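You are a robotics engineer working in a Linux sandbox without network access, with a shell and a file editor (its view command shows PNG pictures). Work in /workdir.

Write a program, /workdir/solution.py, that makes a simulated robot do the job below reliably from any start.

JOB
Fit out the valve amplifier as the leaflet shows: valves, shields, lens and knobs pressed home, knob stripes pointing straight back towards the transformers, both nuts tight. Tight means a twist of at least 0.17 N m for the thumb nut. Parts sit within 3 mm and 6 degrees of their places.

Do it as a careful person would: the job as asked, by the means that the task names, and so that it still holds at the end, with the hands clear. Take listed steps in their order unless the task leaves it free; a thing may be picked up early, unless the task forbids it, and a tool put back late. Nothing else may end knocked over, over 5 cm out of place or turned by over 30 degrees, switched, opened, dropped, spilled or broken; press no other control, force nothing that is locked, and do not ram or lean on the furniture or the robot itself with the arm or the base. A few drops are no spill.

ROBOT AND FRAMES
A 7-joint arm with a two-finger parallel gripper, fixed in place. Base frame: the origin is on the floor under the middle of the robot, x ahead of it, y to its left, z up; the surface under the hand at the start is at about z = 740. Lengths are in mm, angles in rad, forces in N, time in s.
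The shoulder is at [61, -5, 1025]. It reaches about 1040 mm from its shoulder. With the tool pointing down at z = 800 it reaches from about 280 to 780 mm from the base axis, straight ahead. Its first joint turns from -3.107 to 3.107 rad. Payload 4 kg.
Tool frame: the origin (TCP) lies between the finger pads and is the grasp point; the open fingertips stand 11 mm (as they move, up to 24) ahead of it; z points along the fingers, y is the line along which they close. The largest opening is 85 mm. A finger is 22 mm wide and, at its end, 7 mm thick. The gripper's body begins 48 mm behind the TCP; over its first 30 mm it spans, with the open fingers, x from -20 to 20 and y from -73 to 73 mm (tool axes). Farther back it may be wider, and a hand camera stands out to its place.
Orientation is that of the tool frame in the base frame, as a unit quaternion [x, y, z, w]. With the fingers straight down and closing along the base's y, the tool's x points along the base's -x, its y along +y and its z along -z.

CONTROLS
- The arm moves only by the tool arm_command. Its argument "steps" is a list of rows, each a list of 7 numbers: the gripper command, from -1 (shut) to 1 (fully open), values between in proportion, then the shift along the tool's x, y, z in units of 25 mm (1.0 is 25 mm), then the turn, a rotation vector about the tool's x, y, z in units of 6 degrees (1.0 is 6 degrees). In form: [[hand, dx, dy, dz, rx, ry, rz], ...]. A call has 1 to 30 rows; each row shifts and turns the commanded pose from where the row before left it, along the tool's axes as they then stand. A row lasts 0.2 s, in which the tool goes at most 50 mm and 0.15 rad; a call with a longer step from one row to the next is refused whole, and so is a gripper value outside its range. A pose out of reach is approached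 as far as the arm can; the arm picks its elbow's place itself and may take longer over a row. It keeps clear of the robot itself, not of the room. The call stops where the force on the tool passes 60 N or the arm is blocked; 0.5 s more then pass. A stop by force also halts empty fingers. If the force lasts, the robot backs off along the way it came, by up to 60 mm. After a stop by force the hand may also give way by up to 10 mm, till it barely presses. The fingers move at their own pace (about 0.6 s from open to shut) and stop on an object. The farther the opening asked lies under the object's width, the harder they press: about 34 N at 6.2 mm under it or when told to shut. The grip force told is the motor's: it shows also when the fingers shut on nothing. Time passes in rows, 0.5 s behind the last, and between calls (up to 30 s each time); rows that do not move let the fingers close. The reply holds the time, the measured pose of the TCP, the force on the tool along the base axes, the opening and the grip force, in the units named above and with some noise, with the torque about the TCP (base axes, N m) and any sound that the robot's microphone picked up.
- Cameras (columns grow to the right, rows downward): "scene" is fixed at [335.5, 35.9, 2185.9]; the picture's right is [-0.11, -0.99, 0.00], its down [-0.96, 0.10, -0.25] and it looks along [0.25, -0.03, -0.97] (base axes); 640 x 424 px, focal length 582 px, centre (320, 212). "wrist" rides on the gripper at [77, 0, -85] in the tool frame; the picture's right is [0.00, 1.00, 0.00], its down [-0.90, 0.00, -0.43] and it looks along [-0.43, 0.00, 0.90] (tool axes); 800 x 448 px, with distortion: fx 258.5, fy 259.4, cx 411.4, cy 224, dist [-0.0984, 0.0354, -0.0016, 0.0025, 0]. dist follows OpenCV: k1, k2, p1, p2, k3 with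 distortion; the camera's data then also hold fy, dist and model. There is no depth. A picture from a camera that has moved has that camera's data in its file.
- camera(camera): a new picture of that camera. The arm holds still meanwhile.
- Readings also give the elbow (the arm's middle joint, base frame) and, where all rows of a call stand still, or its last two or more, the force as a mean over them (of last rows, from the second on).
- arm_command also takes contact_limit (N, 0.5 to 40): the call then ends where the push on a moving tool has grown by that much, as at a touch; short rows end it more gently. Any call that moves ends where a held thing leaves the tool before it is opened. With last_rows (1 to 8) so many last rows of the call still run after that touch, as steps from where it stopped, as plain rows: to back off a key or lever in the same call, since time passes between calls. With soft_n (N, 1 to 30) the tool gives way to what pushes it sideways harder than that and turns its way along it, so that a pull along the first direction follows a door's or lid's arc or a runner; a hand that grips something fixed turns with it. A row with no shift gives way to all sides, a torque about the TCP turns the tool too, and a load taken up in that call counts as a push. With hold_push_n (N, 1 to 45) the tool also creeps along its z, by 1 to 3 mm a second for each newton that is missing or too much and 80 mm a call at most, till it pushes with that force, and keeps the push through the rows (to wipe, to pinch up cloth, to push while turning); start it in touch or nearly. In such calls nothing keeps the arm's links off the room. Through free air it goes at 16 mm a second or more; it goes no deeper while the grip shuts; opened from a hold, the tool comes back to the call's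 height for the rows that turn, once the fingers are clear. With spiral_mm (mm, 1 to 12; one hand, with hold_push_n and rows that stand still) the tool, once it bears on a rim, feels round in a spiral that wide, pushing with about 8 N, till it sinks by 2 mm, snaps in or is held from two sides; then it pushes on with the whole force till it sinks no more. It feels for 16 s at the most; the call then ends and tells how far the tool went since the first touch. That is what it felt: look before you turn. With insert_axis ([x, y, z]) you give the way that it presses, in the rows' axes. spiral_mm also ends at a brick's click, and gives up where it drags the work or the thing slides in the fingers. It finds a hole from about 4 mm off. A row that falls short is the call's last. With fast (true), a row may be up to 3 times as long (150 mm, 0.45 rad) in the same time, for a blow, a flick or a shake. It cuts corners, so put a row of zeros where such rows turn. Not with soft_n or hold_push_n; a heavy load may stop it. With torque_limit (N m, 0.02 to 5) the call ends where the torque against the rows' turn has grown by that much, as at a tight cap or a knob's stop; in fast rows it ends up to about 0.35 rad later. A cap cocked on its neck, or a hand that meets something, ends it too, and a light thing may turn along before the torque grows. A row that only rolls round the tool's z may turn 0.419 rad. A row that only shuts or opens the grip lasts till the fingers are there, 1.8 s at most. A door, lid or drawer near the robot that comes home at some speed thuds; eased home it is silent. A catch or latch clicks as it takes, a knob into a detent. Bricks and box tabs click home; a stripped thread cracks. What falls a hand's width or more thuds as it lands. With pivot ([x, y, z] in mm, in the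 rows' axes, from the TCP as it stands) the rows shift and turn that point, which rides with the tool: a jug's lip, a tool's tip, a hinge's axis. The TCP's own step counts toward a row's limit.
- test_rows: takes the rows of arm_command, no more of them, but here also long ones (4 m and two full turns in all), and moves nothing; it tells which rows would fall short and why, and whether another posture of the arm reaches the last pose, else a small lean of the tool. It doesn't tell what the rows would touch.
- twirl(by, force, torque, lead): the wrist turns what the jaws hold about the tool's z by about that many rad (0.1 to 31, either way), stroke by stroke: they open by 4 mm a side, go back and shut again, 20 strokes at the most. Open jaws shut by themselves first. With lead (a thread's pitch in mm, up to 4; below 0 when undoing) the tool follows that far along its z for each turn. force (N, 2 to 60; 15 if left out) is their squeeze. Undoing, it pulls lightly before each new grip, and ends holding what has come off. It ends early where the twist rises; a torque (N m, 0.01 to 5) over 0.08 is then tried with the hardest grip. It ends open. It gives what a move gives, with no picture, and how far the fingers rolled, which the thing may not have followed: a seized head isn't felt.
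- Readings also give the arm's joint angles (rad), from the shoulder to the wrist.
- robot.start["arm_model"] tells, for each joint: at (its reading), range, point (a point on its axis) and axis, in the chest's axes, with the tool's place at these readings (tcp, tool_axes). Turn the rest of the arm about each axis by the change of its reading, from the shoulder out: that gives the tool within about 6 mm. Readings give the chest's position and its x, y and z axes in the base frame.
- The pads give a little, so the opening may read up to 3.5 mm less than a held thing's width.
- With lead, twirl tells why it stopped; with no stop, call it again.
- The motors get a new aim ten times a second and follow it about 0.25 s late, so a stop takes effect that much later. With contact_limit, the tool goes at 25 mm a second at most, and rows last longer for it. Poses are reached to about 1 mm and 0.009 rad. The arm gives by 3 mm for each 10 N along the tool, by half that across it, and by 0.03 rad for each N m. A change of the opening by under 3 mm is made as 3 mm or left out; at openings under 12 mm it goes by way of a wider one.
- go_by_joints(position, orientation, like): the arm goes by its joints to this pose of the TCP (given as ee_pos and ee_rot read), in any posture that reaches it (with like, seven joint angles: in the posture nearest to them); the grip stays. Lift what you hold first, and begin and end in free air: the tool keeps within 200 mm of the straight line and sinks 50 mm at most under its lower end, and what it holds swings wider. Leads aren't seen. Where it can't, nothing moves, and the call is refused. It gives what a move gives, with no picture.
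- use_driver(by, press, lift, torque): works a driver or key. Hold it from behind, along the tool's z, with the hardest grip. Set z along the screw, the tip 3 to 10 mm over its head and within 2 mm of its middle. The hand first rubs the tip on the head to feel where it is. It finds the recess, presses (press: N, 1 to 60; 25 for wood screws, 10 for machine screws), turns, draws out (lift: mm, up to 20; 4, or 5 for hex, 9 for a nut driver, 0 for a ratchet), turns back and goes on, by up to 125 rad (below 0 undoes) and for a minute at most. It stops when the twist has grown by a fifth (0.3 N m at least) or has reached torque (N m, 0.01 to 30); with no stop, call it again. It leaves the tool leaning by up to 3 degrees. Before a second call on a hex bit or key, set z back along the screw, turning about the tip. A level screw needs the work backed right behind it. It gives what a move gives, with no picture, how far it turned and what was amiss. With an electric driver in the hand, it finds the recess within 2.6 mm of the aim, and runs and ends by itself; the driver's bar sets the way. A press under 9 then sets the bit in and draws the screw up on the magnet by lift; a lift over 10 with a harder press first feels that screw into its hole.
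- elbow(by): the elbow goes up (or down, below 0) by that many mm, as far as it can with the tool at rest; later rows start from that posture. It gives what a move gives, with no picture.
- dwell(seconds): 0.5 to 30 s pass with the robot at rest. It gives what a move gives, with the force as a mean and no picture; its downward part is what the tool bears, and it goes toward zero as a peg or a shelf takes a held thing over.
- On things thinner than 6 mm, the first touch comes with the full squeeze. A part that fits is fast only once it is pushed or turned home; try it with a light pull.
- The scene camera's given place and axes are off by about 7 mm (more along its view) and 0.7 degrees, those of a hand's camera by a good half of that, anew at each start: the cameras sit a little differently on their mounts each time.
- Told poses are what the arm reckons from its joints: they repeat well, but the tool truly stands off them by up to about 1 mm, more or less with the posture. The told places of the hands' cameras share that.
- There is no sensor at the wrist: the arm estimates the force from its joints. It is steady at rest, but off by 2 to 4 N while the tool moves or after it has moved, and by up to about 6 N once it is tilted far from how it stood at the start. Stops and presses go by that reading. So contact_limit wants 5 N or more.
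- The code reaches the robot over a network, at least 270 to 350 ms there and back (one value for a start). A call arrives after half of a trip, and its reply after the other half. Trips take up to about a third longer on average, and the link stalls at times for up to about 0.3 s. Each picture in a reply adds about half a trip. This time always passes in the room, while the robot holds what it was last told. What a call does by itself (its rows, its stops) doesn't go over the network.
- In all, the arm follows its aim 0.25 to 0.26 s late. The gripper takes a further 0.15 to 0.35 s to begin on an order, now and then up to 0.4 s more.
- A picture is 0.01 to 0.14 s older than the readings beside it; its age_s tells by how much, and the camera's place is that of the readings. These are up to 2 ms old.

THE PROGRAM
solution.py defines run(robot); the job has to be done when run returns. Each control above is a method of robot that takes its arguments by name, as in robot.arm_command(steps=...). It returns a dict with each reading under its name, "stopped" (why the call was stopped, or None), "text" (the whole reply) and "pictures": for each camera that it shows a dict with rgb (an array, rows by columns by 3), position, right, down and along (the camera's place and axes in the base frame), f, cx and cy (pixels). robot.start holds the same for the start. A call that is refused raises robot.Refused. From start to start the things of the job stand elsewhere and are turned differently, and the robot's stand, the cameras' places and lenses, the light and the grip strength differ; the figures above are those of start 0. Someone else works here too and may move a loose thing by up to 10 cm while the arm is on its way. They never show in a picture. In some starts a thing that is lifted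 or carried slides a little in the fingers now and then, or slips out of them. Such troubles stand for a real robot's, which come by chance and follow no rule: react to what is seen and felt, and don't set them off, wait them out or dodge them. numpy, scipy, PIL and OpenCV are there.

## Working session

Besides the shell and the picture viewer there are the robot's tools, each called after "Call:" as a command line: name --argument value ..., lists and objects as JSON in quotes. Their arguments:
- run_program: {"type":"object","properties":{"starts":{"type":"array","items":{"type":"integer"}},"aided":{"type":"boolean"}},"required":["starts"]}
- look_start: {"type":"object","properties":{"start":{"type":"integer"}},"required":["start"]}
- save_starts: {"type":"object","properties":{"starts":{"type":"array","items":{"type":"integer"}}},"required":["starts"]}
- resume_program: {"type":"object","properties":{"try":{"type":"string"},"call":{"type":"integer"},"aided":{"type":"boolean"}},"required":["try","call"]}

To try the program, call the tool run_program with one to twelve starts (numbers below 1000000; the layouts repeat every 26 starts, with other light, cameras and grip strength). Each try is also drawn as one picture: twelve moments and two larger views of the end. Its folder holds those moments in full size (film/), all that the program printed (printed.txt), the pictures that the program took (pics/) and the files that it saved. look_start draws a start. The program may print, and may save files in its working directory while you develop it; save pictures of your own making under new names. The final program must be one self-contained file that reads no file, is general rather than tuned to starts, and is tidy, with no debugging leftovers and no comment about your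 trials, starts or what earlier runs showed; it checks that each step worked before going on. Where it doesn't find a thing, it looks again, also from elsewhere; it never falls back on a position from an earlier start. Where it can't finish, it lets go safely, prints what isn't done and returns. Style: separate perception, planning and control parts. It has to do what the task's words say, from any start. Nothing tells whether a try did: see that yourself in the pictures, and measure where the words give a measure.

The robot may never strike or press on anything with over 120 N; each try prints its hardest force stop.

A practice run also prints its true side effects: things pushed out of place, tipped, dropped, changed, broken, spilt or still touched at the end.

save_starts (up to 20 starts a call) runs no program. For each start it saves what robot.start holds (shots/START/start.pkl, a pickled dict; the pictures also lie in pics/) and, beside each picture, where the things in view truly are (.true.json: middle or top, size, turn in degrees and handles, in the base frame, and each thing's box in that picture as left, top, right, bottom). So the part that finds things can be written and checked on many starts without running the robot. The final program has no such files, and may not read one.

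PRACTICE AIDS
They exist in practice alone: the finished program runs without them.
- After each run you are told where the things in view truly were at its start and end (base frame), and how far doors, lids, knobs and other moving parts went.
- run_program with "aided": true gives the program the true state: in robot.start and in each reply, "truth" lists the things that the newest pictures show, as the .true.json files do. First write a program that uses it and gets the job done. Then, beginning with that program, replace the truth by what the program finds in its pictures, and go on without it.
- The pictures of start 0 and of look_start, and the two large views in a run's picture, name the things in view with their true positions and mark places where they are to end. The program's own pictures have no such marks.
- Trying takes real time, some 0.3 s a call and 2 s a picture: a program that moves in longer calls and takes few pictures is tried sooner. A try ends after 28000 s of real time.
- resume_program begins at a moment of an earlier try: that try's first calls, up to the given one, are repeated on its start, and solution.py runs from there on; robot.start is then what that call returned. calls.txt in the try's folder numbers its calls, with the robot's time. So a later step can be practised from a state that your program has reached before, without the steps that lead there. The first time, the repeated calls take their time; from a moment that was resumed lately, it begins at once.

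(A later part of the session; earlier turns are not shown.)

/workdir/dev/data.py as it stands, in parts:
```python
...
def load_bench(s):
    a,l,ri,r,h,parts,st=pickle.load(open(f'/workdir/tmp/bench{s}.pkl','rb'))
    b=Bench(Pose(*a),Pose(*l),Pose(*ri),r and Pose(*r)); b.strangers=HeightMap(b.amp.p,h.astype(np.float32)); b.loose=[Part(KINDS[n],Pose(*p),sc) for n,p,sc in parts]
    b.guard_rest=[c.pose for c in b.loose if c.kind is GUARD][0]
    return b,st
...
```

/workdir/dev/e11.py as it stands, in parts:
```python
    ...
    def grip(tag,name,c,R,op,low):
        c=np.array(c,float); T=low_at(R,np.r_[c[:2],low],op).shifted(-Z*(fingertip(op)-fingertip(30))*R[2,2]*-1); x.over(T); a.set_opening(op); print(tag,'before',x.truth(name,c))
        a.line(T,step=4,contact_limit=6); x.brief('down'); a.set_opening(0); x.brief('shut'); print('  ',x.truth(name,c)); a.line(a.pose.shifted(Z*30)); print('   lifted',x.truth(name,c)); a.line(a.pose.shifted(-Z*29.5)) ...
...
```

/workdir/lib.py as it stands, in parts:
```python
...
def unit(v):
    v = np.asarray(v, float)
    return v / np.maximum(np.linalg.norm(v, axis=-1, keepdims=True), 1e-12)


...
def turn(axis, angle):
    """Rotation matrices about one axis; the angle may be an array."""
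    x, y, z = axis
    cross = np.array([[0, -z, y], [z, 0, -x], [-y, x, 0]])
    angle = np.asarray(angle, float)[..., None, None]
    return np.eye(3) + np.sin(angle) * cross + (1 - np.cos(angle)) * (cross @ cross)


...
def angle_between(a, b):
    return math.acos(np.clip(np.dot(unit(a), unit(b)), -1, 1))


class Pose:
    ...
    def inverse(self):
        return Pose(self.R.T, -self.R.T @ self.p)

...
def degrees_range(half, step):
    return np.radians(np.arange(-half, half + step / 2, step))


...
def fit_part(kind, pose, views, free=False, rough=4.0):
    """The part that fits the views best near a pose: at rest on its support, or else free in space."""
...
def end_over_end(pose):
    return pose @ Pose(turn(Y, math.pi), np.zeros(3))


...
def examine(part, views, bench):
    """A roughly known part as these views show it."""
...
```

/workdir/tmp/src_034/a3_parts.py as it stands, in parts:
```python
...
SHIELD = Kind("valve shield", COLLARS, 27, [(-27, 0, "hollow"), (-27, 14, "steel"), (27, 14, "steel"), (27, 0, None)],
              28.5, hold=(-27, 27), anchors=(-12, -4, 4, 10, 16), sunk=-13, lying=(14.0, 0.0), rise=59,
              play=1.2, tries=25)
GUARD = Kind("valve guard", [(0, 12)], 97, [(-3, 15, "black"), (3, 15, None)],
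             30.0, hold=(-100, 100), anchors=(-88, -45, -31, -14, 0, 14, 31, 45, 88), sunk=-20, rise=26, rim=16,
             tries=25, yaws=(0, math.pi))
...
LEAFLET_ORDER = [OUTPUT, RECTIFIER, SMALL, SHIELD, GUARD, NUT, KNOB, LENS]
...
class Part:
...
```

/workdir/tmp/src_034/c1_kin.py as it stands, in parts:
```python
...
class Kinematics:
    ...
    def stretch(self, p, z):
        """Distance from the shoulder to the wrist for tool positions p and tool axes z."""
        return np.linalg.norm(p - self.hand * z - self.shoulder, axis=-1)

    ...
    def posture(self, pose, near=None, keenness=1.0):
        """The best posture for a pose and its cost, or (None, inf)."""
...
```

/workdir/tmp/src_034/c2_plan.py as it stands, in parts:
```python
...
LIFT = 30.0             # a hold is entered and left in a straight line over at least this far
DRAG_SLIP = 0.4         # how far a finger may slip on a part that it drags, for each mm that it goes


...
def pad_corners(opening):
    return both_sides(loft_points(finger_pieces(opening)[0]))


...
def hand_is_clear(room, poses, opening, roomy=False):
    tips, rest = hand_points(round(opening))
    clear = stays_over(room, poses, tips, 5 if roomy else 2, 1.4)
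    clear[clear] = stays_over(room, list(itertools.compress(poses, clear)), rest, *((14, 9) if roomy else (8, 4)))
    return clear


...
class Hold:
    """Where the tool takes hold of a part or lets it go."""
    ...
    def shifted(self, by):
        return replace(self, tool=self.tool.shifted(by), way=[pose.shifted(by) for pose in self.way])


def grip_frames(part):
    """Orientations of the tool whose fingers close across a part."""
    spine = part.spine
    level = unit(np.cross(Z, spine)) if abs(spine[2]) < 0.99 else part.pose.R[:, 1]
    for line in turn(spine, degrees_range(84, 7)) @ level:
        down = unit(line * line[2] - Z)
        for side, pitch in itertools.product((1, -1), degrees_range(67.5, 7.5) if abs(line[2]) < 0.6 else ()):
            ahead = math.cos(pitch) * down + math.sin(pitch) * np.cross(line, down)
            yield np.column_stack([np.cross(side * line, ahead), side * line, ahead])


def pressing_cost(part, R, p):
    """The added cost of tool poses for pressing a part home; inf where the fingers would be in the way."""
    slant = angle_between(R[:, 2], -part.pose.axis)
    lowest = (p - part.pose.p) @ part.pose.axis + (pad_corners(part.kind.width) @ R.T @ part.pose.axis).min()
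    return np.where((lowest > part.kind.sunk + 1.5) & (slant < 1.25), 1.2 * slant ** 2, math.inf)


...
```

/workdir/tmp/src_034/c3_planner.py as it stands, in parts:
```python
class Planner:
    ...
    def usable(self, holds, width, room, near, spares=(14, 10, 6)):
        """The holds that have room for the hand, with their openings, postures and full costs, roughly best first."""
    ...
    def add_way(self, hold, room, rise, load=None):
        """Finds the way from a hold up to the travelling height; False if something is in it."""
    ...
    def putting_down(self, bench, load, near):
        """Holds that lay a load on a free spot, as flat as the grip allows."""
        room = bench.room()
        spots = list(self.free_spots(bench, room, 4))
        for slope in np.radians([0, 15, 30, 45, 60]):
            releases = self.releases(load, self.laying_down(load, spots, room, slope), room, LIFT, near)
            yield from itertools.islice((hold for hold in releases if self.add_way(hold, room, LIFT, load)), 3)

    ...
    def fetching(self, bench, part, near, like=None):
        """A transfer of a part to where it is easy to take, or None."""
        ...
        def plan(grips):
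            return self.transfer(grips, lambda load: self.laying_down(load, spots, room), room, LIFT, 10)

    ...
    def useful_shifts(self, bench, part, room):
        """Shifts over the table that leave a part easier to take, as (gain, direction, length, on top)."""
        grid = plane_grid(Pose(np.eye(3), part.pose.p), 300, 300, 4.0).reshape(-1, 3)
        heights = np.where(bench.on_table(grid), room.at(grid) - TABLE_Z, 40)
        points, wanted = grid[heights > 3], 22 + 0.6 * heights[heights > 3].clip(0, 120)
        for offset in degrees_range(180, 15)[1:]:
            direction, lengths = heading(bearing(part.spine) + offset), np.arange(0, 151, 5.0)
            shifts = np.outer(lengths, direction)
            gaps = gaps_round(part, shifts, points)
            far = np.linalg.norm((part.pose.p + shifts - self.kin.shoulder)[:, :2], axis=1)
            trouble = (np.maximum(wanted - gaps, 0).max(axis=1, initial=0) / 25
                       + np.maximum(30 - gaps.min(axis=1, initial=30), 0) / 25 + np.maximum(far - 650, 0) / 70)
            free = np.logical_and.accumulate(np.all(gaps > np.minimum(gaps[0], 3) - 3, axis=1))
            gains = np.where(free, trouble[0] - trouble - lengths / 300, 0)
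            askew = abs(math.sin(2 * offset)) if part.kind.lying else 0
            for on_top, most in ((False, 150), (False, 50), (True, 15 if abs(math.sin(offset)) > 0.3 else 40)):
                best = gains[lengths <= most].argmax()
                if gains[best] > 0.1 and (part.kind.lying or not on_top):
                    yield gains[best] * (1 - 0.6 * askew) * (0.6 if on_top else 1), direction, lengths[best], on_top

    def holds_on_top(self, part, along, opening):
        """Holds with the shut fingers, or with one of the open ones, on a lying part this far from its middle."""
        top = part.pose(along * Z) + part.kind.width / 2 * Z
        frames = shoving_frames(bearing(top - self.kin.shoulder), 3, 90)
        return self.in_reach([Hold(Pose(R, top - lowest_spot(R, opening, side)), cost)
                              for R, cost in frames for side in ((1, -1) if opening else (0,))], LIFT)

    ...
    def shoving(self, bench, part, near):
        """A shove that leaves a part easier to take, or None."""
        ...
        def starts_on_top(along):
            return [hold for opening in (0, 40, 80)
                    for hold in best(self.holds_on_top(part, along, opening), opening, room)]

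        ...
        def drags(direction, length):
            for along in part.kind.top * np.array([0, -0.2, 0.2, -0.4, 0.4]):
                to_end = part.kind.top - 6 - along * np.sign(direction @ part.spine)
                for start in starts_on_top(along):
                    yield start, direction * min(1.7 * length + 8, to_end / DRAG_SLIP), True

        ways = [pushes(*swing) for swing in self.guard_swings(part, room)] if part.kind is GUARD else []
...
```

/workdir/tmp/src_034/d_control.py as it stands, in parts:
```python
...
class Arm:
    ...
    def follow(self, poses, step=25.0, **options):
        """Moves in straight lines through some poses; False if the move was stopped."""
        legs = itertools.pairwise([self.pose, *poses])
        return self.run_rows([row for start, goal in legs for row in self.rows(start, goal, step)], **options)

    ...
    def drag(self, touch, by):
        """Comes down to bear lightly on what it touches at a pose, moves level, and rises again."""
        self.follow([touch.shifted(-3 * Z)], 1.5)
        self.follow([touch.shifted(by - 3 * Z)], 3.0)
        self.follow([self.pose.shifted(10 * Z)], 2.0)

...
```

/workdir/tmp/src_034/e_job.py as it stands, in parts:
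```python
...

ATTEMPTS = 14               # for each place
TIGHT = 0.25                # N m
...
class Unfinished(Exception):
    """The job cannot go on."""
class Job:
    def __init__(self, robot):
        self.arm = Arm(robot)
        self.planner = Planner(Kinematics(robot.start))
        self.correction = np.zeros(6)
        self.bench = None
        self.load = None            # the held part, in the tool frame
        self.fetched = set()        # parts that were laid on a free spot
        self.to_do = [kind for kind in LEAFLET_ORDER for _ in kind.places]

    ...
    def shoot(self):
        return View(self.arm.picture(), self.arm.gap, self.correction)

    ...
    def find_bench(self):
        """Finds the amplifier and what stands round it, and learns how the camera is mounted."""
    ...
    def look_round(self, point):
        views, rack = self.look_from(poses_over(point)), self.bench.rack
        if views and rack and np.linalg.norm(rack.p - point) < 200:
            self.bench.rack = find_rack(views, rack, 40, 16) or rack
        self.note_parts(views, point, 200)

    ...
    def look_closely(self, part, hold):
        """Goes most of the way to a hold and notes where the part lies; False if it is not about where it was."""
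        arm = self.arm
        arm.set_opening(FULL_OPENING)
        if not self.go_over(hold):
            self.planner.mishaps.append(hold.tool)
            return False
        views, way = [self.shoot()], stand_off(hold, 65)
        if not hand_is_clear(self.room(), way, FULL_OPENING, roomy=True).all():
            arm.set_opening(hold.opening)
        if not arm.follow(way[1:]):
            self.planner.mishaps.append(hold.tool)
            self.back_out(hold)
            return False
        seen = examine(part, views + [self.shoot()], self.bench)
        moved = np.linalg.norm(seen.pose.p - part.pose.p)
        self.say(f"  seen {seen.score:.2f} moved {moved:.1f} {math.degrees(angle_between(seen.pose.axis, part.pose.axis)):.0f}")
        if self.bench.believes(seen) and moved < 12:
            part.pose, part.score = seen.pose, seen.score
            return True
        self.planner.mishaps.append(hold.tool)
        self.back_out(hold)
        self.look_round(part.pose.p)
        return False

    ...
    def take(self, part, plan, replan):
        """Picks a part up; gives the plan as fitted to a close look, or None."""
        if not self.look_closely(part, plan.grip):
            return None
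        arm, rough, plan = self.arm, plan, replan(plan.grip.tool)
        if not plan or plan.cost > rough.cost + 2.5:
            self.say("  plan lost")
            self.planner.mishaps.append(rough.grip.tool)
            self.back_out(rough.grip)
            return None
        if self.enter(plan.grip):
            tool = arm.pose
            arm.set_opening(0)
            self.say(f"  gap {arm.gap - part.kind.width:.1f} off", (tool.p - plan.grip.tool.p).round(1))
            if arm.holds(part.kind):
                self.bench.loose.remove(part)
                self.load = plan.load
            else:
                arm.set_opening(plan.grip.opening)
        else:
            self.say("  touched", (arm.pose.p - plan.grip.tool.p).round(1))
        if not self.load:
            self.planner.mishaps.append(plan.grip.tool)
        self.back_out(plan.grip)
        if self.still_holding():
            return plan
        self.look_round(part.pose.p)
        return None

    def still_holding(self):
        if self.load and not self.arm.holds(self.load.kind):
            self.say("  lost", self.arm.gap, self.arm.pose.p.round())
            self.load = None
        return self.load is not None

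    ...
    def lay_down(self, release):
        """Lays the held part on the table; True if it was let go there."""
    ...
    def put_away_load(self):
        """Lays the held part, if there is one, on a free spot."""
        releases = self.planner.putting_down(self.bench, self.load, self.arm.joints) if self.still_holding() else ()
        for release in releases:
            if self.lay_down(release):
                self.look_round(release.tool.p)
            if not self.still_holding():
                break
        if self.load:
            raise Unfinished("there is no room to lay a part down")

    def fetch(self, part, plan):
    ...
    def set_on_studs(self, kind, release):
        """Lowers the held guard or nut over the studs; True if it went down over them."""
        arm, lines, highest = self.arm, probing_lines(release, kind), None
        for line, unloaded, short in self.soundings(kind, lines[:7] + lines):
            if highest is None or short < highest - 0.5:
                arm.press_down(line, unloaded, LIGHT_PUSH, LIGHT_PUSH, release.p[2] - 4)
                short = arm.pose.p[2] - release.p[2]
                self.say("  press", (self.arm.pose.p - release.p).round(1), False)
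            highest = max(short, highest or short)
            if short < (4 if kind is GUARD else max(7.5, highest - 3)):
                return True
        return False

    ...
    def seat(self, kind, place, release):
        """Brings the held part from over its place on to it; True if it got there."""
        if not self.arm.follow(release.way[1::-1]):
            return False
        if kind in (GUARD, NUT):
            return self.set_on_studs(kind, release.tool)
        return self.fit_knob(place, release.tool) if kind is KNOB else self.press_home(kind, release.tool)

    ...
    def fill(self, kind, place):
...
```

```bash
cd /workdir; export OMP_NUM_THREADS=1; python - <<'E'
import re
def sub(f,a,b):
    s=open(f).read(); assert s.count(a)==1,(f,a,s.count(a)); open(f,'w').write(s.replace(a,b))
sub('src/e_job.py',"if short < (4 if kind is GUARD else max(7.5, highest - 3)):","if short < (max(4, highest - 13) if kind is GUARD else max(7.5, highest - 3)):")
sub('src/e_job.py',"""        seen = examine(part, views + [self.shoot()], self.bench)
""","""        views.append(self.shoot())
        seen = fit_part(GUARD, part.pose, views) if part.kind is GUARD else examine(part, views, self.bench)
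""")
sub('src/e_job.py',"""        self.load = None            # the held part, in the tool frame
""","""        self.load = None            # the held part, in the tool frame
        self.taken_by = None        # the hold in which it was picked up
""")
sub('src/e_job.py',"""                self.load = plan.load
""","""                self.load, self.taken_by = plan.load, plan.grip
""")
sub('src/e_job.py','''        """Lays the held part, if there is one, on a free spot."""
        releases = self.planner.putting_down(self.bench, self.load, self.arm.joints) if self.still_holding() else ()
        for release in releases:
            if self.lay_down(release):
                self.look_round(release.tool.p)
            if not self.still_holding():
                break
        if self.load:
            raise Unfinished("there is no room to lay a part down")
''','''        """Lays the held part, if there is one, on a free spot, or else back where it lay."""
        if not self.still_holding():
            return
        for release in itertools.chain(self.planner.putting_down(self.bench, self.load, self.arm.joints),
                                       [self.taken_by]):
            if self.lay_down(release):
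                self.look_round(release.tool.p)
            if not self.still_holding():
                return
        raise Unfinished("there is no room to lay a part down")
''')
sub('src/c2_plan.py',"""    for line in turn(spine, degrees_range(84, 7)) @ level:
""","""    for line in turn(spine, degrees_range(0 if part.kind is GUARD else 84, 7)) @ level:
""")
sub('src/c2_plan.py','''    """The added cost of tool poses for pressing a part home; inf where the fingers would be in the way."""
    slant = angle_between(R[:, 2], -part.pose.axis)
    lowest = (p - part.pose.p) @ part.pose.axis + (pad_corners(part.kind.width) @ R.T @ part.pose.axis).min()
    return np.where((lowest > part.kind.sunk + 1.5) & (slant < 1.25), 1.2 * slant ** 2, math.inf)
''','''    """The added cost of tool poses for pressing a part home; inf where the fingers are in the way or far off centre."""
    slant = angle_between(R[:, 2], -part.pose.axis)
    lowest = (p - part.pose.p) @ part.pose.axis + (pad_corners(part.kind.width) @ R.T @ part.pose.axis).min()
    off_centre = np.linalg.norm(p + 15 * R[:, 2] - part.pose.p, axis=1)
    return np.where((lowest > part.kind.sunk + 1.5) & (slant < 1.25) & (off_centre < 58), 1.2 * slant ** 2, math.inf)
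''')
sub('src/a3_parts.py',"anchors=(-12, -4, 4, 10, 16), sunk=-13","anchors=(-20, -12, -4, 4, 12, 20), sunk=-13")
sub('src/c2_plan.py',"""DRAG_SLIP = 0.4         # how far a finger may slip on a part that it drags, for each mm that it goes
""","")
sub('src/c3_planner.py',"(True, 15 if abs(math.sin(offset)) > 0.3 else 40)):","(True, 15)):")
sub('src/c3_planner.py',"""            for along in part.kind.top * np.array([0, -0.2, 0.2, -0.4, 0.4]):
                to_end = part.kind.top - 6 - along * np.sign(direction @ part.spine)
                for start in starts_on_top(along):
                    yield start, direction * min(1.7 * length + 8, to_end / DRAG_SLIP), True
""","""            lengthwise, run = direction @ part.spine, 1.7 * length + 8
            for along in part.kind.top * np.array([0, -0.25, 0.25, -0.5, 0.5]):
                if abs(along + lengthwise * run) < part.kind.top - 10:      # pressed nearer its end, it would tip up
                    yield from ((start, direction * run, True) for start in starts_on_top(along))
""")
E
grep -n "def degrees_range" -A4 src/*.py; dev/build.sh lib.py; cat > tmp/s15.py <<'E'
import sys,time; sys.path.insert(0,'.')
from dev.data import *
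b,st=load_bench(21); job=Job(type('R',(),{'start':st})); job.bench=b; pl=job.planner; q=np.array(st['joint angles']); inv=b.riser.inverse()
for k in LEAFLET_ORDER[:3]:
    for place in k.places:
        b.loose.remove(next(p for p in b.loose if p.kind is k)); b.fitted[k,place]=Part(k,b.seat(k,place))
sh=[p for p in b.loose if p.kind is SHIELD]; part=max(sh,key=lambda p:np.linalg.norm(p.pose.p[:2]))
for p in sh:
    if p is not part: b.loose.remove(p)
p0=part.pose; across=unit(np.cross(Z,part.spine)); across*=-np.sign((inv.R@across)[0])
for d in map(float,sys.argv[1:]):
  for flip in (0,1):
    part.pose=(end_over_end(p0) if flip else p0).shifted(across*d); t=time.time()
    f=pl.fetching(b,part,q); s=pl.shoving(b,part,q)
    print(d,flip,inv(part.pose.p).round(),f and (round(f.grip.cost,1),round(f.cost,1),f.grip.opening,(inv.R@f.grip.tool.axis).round(2)),s and (s.on_top,(inv.R@(s.end.tool.p-s.start.tool.p)).round(),inv(s.start.tool([0,0,22])).round(),s.start.opening,(inv.R@s.start.tool.axis).round(2),(inv.R@s.start.tool.R[:,1]).round(2)),round(time.time()-t),flush=True)
E
(python tmp/s15.py 0 8 15 22 > tmp/o1.txt & python tmp/s15.py 30 45 70 100 > tmp/o2.txt; wait; cat tmp/o1.txt tmp/o2.txt)
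```

```text
src/b1_view.py:183:def degrees_range(half, step):
src/b1_view.py-184-    return np.radians(np.arange(-half, half + step / 2, step))
src/b1_view.py-185-
src/b1_view.py-186-
src/b1_view.py-187-def match_deck(view, guess, span, step, yaws):
0.0 0 [-249.   96.  -96.] None None 10
0.0 1 [-249.   96.  -96.] None None 9
8.0 0 [-256.   99.  -96.] None (True, array([-30.,  14.,   0.]), array([-305.,  102.,  -75.]), 80, array([ 0.04,  0.93, -0.37]), array([ 1.  , -0.04,  0.  ])) 9
8.0 1 [-256.   99.  -96.] None (True, array([-30.,  14.,   0.]), array([-305.,  102.,  -75.]), 80, array([ 0.04,  0.93, -0.37]), array([ 1.  , -0.04,  0.  ])) 9
15.0 0 [-263.  102.  -96.] None (True, array([-30.,  14.,   0.]), array([-306.,  115.,  -75.]), 80, array([-0.01,  0.93, -0.37]), array([1.  , 0.01, 0.  ])) 8
15.0 1 [-263.  102.  -96.] None (True, array([-30.,  14.,   0.]), array([-306.,  115.,  -75.]), 80, array([-0.01,  0.93, -0.37]), array([1.  , 0.01, 0.  ])) 8
22.0 0 [-269.  105.  -96.] (np.float64(11.0), np.float64(11.3), np.float64(73.5), array([ 0.22,  0.9 , -0.38])) (True, array([-30.,  14.,   0.]), array([-313.,  115.,  -75.]), 80, array([-0.06,  0.93, -0.37]), array([1.  , 0.06, 0.  ])) 8
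22.0 1 [-269.  105.  -96.] (np.float64(11.0), np.float64(11.3), np.float64(73.5), array([ 0.22,  0.9 , -0.38])) (True, array([-30.,  14.,   0.]), array([-313.,  115.,  -75.]), 80, array([-0.06,  0.93, -0.37]), array([1.  , 0.06, 0.  ])) 8
30.0 0 [-276.  109.  -96.] (np.float64(8.8), np.float64(9.2), np.float64(53.5), array([ 0.26,  0.89, -0.38])) (True, array([-30.,  14.,   0.]), array([-300.,  112.,  -71.]), 40, array([ 0.03,  0.97, -0.22]), array([ 1.  , -0.03,  0.  ])) 9
30.0 1 [-276.  109.  -96.] (np.float64(8.8), np.float64(9.2), np.float64(53.5), array([ 0.26,  0.89, -0.38])) (True, array([-30.,  14.,   0.]), array([-300.,  112.,  -71.]), 40, array([ 0.03,  0.97, -0.22]), array([ 1.  , -0.03,  0.  ])) 8
45.0 0 [-290.  115.  -96.] (np.float64(8.3), np.float64(8.6), np.float64(48.5), array([ 0.17,  0.91, -0.38])) (True, array([-30.,  14.,   0.]), array([-313.,  117.,  -71.]), 40, array([-0.08,  0.92, -0.37]), array([1.  , 0.08, 0.  ])) 9
45.0 1 [-290.  115.  -96.] (np.float64(8.3), np.float64(8.6), np.float64(48.5), array([ 0.17,  0.91, -0.38])) (True, array([-30.,  14.,   0.]), array([-313.,  117.,  -71.]), 40, array([-0.08,  0.92, -0.37]), array([1.  , 0.08, 0.  ])) 9
70.0 0 [-312.  126.  -96.] (np.float64(6.7), np.float64(7.0), np.float64(62.5), array([ 0.02,  0.87, -0.5 ])) (True, array([-33.,   6.,   0.]), array([-314.,  135.,  -71.]), 0, array([-0.14,  0.92, -0.37]), array([-0.06,  0.37,  0.93])) 8
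70.0 1 [-312.  126.  -96.] (np.float64(6.7), np.float64(7.0), np.float64(62.5), array([ 0.02,  0.87, -0.5 ])) (True, array([-33.,   6.,   0.]), array([-314.,  135.,  -71.]), 0, array([-0.14,  0.92, -0.37]), array([-0.06,  0.37,  0.93])) 8
100.0 0 [-339.  139.  -96.] (np.float64(7.9), np.float64(8.4), np.float64(67.5), array([-0.16,  0.85, -0.5 ])) (True, array([ 25., -22.,   0.]), array([-339.,  139.,  -71.]), 0, array([-0.07,  0.97, -0.22]), array([1.  , 0.07, 0.  ])) 7
100.0 1 [-339.  139.  -96.] (np.float64(7.9), np.float64(8.4), np.float64(67.5), array([-0.16,  0.85, -0.5 ])) (True, array([ 25., -22.,   0.]), array([-339.,  139.,  -71.]), 0, array([-0.07,  0.97, -0.22]), array([1.  , 0.07, 0.  ])) 7
```

```bash
cd /workdir; export OMP_NUM_THREADS=1; python - <<'E'
def sub(f,a,b):
    s=open(f).read(); assert s.count(a)==1,(f,a,s.count(a)); open(f,'w').write(s.replace(a,b))
sub('src/c3_planner.py',"""            lengthwise, run = direction @ part.spine, 1.7 * length + 8
            for along in part.kind.top * np.array([0, -0.25, 0.25, -0.5, 0.5]):
                if abs(along + lengthwise * run) < part.kind.top - 10:      # pressed nearer its end, it would tip up
                    yield from ((start, direction * run, True) for start in starts_on_top(along))
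""","""            for run, share in itertools.product((2.2 * length, 1.4 * length), (0, -0.2, 0.2, -0.4, 0.4)):
                along = share * part.kind.top
                if abs(along + run * direction @ part.spine) < 0.65 * part.kind.top:    # nearer its end it would tip up
                    yield from ((start, direction * run, True) for start in starts_on_top(along))
""")
E
dev/build.sh lib.py; (python tmp/s15.py 0 3  > tmp/o1.txt & python tmp/s15.py 6 11 > tmp/o2.txt; wait; cat tmp/o1.txt tmp/o2.txt)
```

```text
0.0 0 [-249.   96.  -96.] None None 10
0.0 1 [-249.   96.  -96.] None None 9
3.0 0 [-252.   97.  -96.] None (True, array([-21.,   4.,   0.]), array([-298.,  107.,  -75.]), 80, array([ 0.14,  0.92, -0.37]), array([ 0.99, -0.15,  0.  ])) 8
3.0 1 [-252.   97.  -96.] None (True, array([-21.,   4.,   0.]), array([-298.,  107.,  -75.]), 80, array([ 0.14,  0.92, -0.37]), array([ 0.99, -0.15,  0.  ])) 8
6.0 0 [-255.   98.  -96.] None (True, array([-19.,   9.,   0.]), array([-301.,  106.,  -75.]), 80, array([ 0.09,  0.92, -0.37]), array([ 1. , -0.1,  0. ])) 9
6.0 1 [-255.   98.  -96.] None (True, array([-19.,   9.,   0.]), array([-301.,  106.,  -75.]), 80, array([ 0.09,  0.92, -0.37]), array([ 1. , -0.1,  0. ])) 8
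11.0 0 [-259.  101.  -96.] None (True, array([-30.,  14.,   0.]), array([-304.,  109.,  -73.]), 80, array([ 0.04,  0.97, -0.22]), array([ 1.  , -0.04,  0.  ])) 8
11.0 1 [-259.  101.  -96.] None (True, array([-30.,  14.,   0.]), array([-304.,  109.,  -73.]), 80, array([ 0.04,  0.97, -0.22]), array([ 1.  , -0.04,  0.  ])) 8
```

```bash
cd /workdir; export OMP_NUM_THREADS=1; cat > tmp/s16.py <<'E'
exec(open('tmp/s15.py').read().split('for d in map')[0])
room,full=b.room(without=[part]),b.room()
print('spine',(inv.R@part.spine).round(2))
for g,d,l,t in sorted(pl.useful_shifts(b,part,room),key=lambda w:-w[0]):
    if t: print(round(g,2),(inv.R@d).round(2),l,round(d@part.spine,2))
for share in (0,-.2,.2,-.4,.4):
    for opening in (0,40,80):
        hs=list(itertools.islice(pl.usable(pl.holds_on_top(part,share*27,opening),opening,room,q,(0,0)),40))
        if hs:
            h=hs[0]; print(share,opening,len(hs),(inv.R@h.tool.axis).round(2),(inv.R@h.tool.R[:,1]).round(2),[pl.add_way(h,full,LIFT) for h in hs].count(True),pl.kin.reach-pl.kin.stretch(h.tool.p,h.tool.axis))
E
python tmp/s16.py
```

```text
spine [ 0.43  0.9  -0.  ]
0.54 [-0.9   0.43  0.  ] 15.0 -0.0
0.44 [-0.98  0.18  0.  ] 15.0 -0.26
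0.38 [-0.43 -0.9   0.  ] 15.0 -1.0
0.36 [-0.65 -0.76  0.  ] 15.0 -0.97
0.32 [-1.   -0.08  0.  ] 15.0 -0.5
0.29 [-0.82 -0.57  0.  ] 15.0 -0.87
0.29 [-0.76  0.65  0.  ] 15.0 0.26
0.26 [-0.94 -0.33  0.  ] 15.0 -0.71
0.15 [-0.18 -0.98  0.  ] 15.0 -0.97
0.12 [-0.57  0.82  0.  ] 15.0 0.5
0.03 [-0.33  0.94  0.  ] 15.0 0.71
-0.4 40 4 [ 0.3   0.93 -0.22] [-0.07 -0.21 -0.97] 4 16.393667609928002
-0.4 80 1 [ 0.2   0.95 -0.22] [ 0.98 -0.21  0.  ] 1 6.45756228294897
```

```bash
cd /workdir; export OMP_NUM_THREADS=1; cat >> tmp/s16.py <<'E'
for opening in (40,80):
  for start in list(itertools.islice(pl.usable(pl.holds_on_top(part,-.4*27,opening),opening,room,q,(0,0)),40)):
    for d in ([-.9,.43,0],[-.98,.18,0]):
        run=b.riser.R@d*21
        path=[start.tool.shifted(run*s) for s in np.linspace(0,1,12)]
        end=Hold(path[-1],0.,start.opening,pl.kin.posture(path[-1],start.posture)[0])
        print(opening,d,end.posture is not None,hand_is_clear(room,path,start.opening).astype(int),end.posture is not None and pl.add_way(end,room,LIFT),pl.kin.reach-pl.kin.stretch(path[-1].p,path[-1].axis))
E
python tmp/s16.py | tail -10; cat src/c1_kin.py
```

```text
40 [-0.9, 0.43, 0] False [1 1 0 0 0 0 0 0 0 0 0 0] False -0.4255360191401678
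40 [-0.98, 0.18, 0] True [1 1 1 0 0 0 0 0 1 1 1 1] True 3.1781097134039555
40 [-0.9, 0.43, 0] False [1 1 1 1 1 1 1 0 0 1 1 0] False -12.586068006637902
40 [-0.98, 0.18, 0] False [1 1 1 1 1 1 1 1 1 1 1 1] False -9.038383586079135
40 [-0.9, 0.43, 0] False [1 1 1 1 1 1 1 1 1 1 1 1] False -12.586068006637902
40 [-0.98, 0.18, 0] False [1 1 1 1 1 1 1 1 1 1 1 1] False -9.038383586079135
40 [-0.9, 0.43, 0] False [1 1 1 1 1 1 1 1 1 1 1 1] False -15.194948039138126
40 [-0.98, 0.18, 0] False [1 1 1 1 1 1 1 1 1 1 1 1] False -11.743143076578008
80 [-0.9, 0.43, 0] False [1 1 1 1 1 1 1 1 1 1 1 1] False -10.419975247108141
80 [-0.98, 0.18, 0] False [1 1 1 1 1 1 1 1 1 1 1 1] False -6.896679272008214

# ======================================================================================
# Planning
# ======================================================================================


def euler_zyz(R):
    """Both sets of (roll, bend, roll) angles of a stack of rotations."""
    first = np.arctan2(R[:, 1, 2], R[:, 0, 2])
    rest = turn(Z, -first) @ R
    bend = np.arctan2(rest[:, 0, 2], rest[:, 2, 2])
    last = np.arctan2(rest[:, 1, 0], rest[:, 1, 1])
    return (np.column_stack([first, bend, last]),
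            np.column_stack([wrap(first + math.pi), -bend, wrap(last + math.pi)]))


class Kinematics:
    """The arm's postures, from the model that the robot gives of itself."""

    SWIVELS = np.radians(np.arange(-50, 51, 5.0))

    def __init__(self, start):
        model = start["arm_model"]
        chest = Pose(np.array(start["chest axes"]).T, start["chest position"])
        self.at = np.array(model["at"])
        self.low, self.high = np.array(model["range"]).T
        self.points = chest(model["point"])
        self.axes = unit(np.array(model["axis"]) @ chest.R.T)
        tool_axes = np.array(model["tool_axes"]) @ chest.R.T
        self.tool = Pose(axes_from(tool_axes[2], tool_axes[0]), chest(model["tcp"]))
        (tcp,), (R,), (joints,), (axes,) = self.forward(np.zeros(7))
        self.shoulder = np.append(joints[0, :2], joints[1, 2])
        self.upper, self.fore, self.hand = np.diff([joints[1, 2], joints[3, 2], joints[5, 2], tcp[2]])
        self.root = axes_from(Z, np.cross(axes[1], Z))
        self.flange = self.root.T @ R
        self.reach = self.upper + self.fore - 6

    def forward(self, q):
        """Tool positions, tool rotations, joint points and joint axes for a stack of postures."""
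        q = np.atleast_2d(q)
        R, shift = np.tile(np.eye(3), (len(q), 1, 1)), np.zeros((len(q), 3))
        joints, axes = [], []
        for j in range(7):
            joints.append(R @ self.points[j] + shift)
            axes.append(R @ self.axes[j])
            R = R @ turn(self.axes[j], q[:, j] - self.at[j])
            shift = joints[-1] - R @ self.points[j]
        return R @ self.tool.p + shift, R @ self.tool.R, np.stack(joints, 1), np.stack(axes, 1)

    def stretch(self, p, z):
        """Distance from the shoulder to the wrist for tool positions p and tool axes z."""
        return np.linalg.norm(p - self.hand * z - self.shoulder, axis=-1)

    def postures(self, pose):
        """Postures that reach a pose, and how awkward each one is."""
        span = pose.p - self.hand * pose.axis - self.shoulder
        d = np.linalg.norm(span)
        if not 260 < d < self.reach:
            return np.zeros((0, 7)), np.zeros(0)
        up, side, along = axes_from(span, Z).T
        rise = math.acos((self.upper ** 2 + d ** 2 - self.fore ** 2) / (2 * self.upper * d))
        lean = np.outer(np.cos(self.SWIVELS), up) + np.outer(np.sin(self.SWIVELS), side)
        upper = math.cos(rise) * along + math.sin(rise) * lean
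        hinge = unit(np.cross(upper, span))
        bend = math.acos((d ** 2 - self.upper ** 2 - self.fore ** 2) / (2 * self.upper * self.fore))
        frames = np.stack([np.cross(hinge, upper), hinge, upper], -1)
        one, other = euler_zyz(self.root.T @ frames)
        shoulder = np.where(np.abs(one[:, 2:]) < np.abs(other[:, 2:]), one, other) * [1, 1, -1]
        wrists = euler_zyz((frames @ turn(Y, bend)).transpose(0, 2, 1) @ pose.R @ self.flange.T)
        q = np.vstack([np.column_stack([shoulder, np.full(len(upper), bend), wrist * [-1, 1, -1]])
                       for wrist in wrists])
        room = np.minimum(q - self.low, self.high - q)
        cost = (1.2 * np.tile(self.SWIVELS, 2) ** 2 + 0.3 * q[:, 2] ** 2 + 0.12 * q[:, 4] ** 2
                + 12 * np.sum(np.maximum(0.4 - room, 0) ** 2, axis=1) + 6 * np.maximum(q[:, 3] - 1.95, 0) ** 2
                + 8 * np.maximum(0.5 - q[:, 5], 0) ** 2 + 30 * np.maximum(0.15 - q[:, 1], 0) ** 2)
        allowed = (room.min(axis=1) > 0.1) & (q[:, 5] > -0.4)
        return q[allowed], cost[allowed]

    def posture(self, pose, near=None, keenness=1.0):
        """The best posture for a pose and its cost, or (None, inf)."""
        q, cost = self.postures(pose)
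        if not len(q):
            return None, math.inf
        if near is not None:
            cost = cost + keenness * (0.15 * np.abs(q - near).max(axis=1) + 0.02 * np.abs(q - near).sum(axis=1))
        best = cost.argmin()
        return q[best], cost[best]
```

```bash
cd /workdir; export OMP_NUM_THREADS=1; sed -i 's/< 0.65 \* part.kind.top:    # nearer its end it would tip up/< 0.82 * part.kind.top:    # at its very end it would tip up/' src/c3_planner.py; dev/build.sh lib.py; (python tmp/s15.py 0 -2  > tmp/o1.txt & python tmp/p1.py 16v +guard > tmp/o2.txt; wait; cat tmp/o1.txt tmp/o2.txt)
```

```text
0.0 0 [-249.   96.  -96.] None (True, array([-21.,  -2.,   0.]), array([-250.,   98.,  -51.]), 40, array([ 0.3 ,  0.93, -0.22]), array([-0.07, -0.21, -0.97])) 9
0.0 1 [-249.   96.  -96.] None (True, array([-21.,  -2.,   0.]), array([-250.,   98.,  -51.]), 40, array([ 0.3 ,  0.93, -0.22]), array([-0.07, -0.21, -0.97])) 8
-2.0 0 [-247.   95.  -96.] None (True, array([-21.,  -2.,   0.]), array([-248.,   97.,  -51.]), 40, array([ 0.3 ,  0.93, -0.22]), array([-0.07, -0.21, -0.97])) 8
-2.0 1 [-247.   95.  -96.] None (True, array([-21.,  -2.,   0.]), array([-248.,   97.,  -51.]), 40, array([ 0.3 ,  0.93, -0.22]), array([-0.07, -0.21, -0.97])) 8
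shove valve guard [329. -83. -93.] run [-29. -61.   0.] False tip [312. -27. -93.] [ 0.5   0.5  -0.71] 3.9 0 90
valve guard (0, 12) False [ 322. -115.  -98.] slant 38 roll 0 load [ 6.8 -0.  24.6] open 54.0 14.0 grip z [ 0.49  0.37 -0.79] 5.3 0.5
valve guard (0, 12) True [  10. -411. -107.] slant 8 roll 0 load [-0.6 -0.  23.9] open 14.0 14.0 grip z [ 0.05 -0.12 -0.99] 2.9 0.2
16 4s va S55>w36/0_.>.
```

```bash
cd /workdir; export OMP_NUM_THREADS=1; python - <<'E'
def sub(f,a,b):
    s=open(f).read(); assert s.count(a)==1,(f,a,s.count(a)); open(f,'w').write(s.replace(a,b))
sub('src/d_control.py','''        """Comes down to bear lightly on what it touches at a pose, moves level, and rises again."""
        self.follow([touch.shifted(-3 * Z)], 1.5)
        self.follow([touch.shifted(by - 3 * Z)], 3.0)
''','''        """Comes down to bear lightly on what it touches at about a pose, moves level, and rises again."""
        for depth in (3, 5, 7):
            self.follow([touch.shifted(-depth * Z)], 1.5)
            if self.pose.p[2] > touch.p[2] - depth + 1.2:
                break
        self.follow([self.pose.shifted(by)], 3.0)
''')
sub('src/e_job.py',"ATTEMPTS = 14 ","ATTEMPTS = 18 ")
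E
cat > dev/hard.py <<'E'


def _work(self):
    self.find_bench()
    b = self.bench
    far = lambda k: max((p for p in b.loose if p.kind is k), key=lambda p: np.linalg.norm(p.pose.p[:2]))
    if np.linalg.norm(far(GUARD).pose.p[:2]) > 950:
        for k in LEAFLET_ORDER[:4]:
            for place in k.places:
                b.fitted[k, place] = Part(k, b.seat(k, place))
        self.fill(GUARD, GUARD.places[0])
    else:
        others = [p.pose.p for p in b.loose if p.kind is SHIELD and p is not far(SHIELD)]
        moves = self.moves
        def only(kind, place, shove_first):
            keep = [p for p in b.loose if p.kind is SHIELD and min(np.linalg.norm(p.pose.p - o) for o in others) < 10]
            if any(p.kind is SHIELD for p in self.fetched):
                raise Unfinished("fetched")
            for p in keep:
                p.kind = _OTHER
            try:
                return [next((m for m in moves(kind, place, shove_first) if m[-1]), [None])]
            finally:
                for p in keep:
                    p.kind = SHIELD
        self.moves = only
        self.fill(SHIELD, SHIELD.places[0])


_OTHER = replace(SHIELD, name="other")
Job.work = _work
ATTEMPTS = 9
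E
cat dev/build.sh; dev/build.sh solution.py dev/hard.py dev/wrap.py; python -c "import ast;ast.parse(open('solution.py').read())"
```

```text
#!/bin/bash
# build.sh OUT [extra files]
cd /workdir; out=$1; shift; cat src/a*.py src/b*.py src/c*.py src/d*.py $(ls src/e*.py 2>/dev/null) "$@" > $out
```

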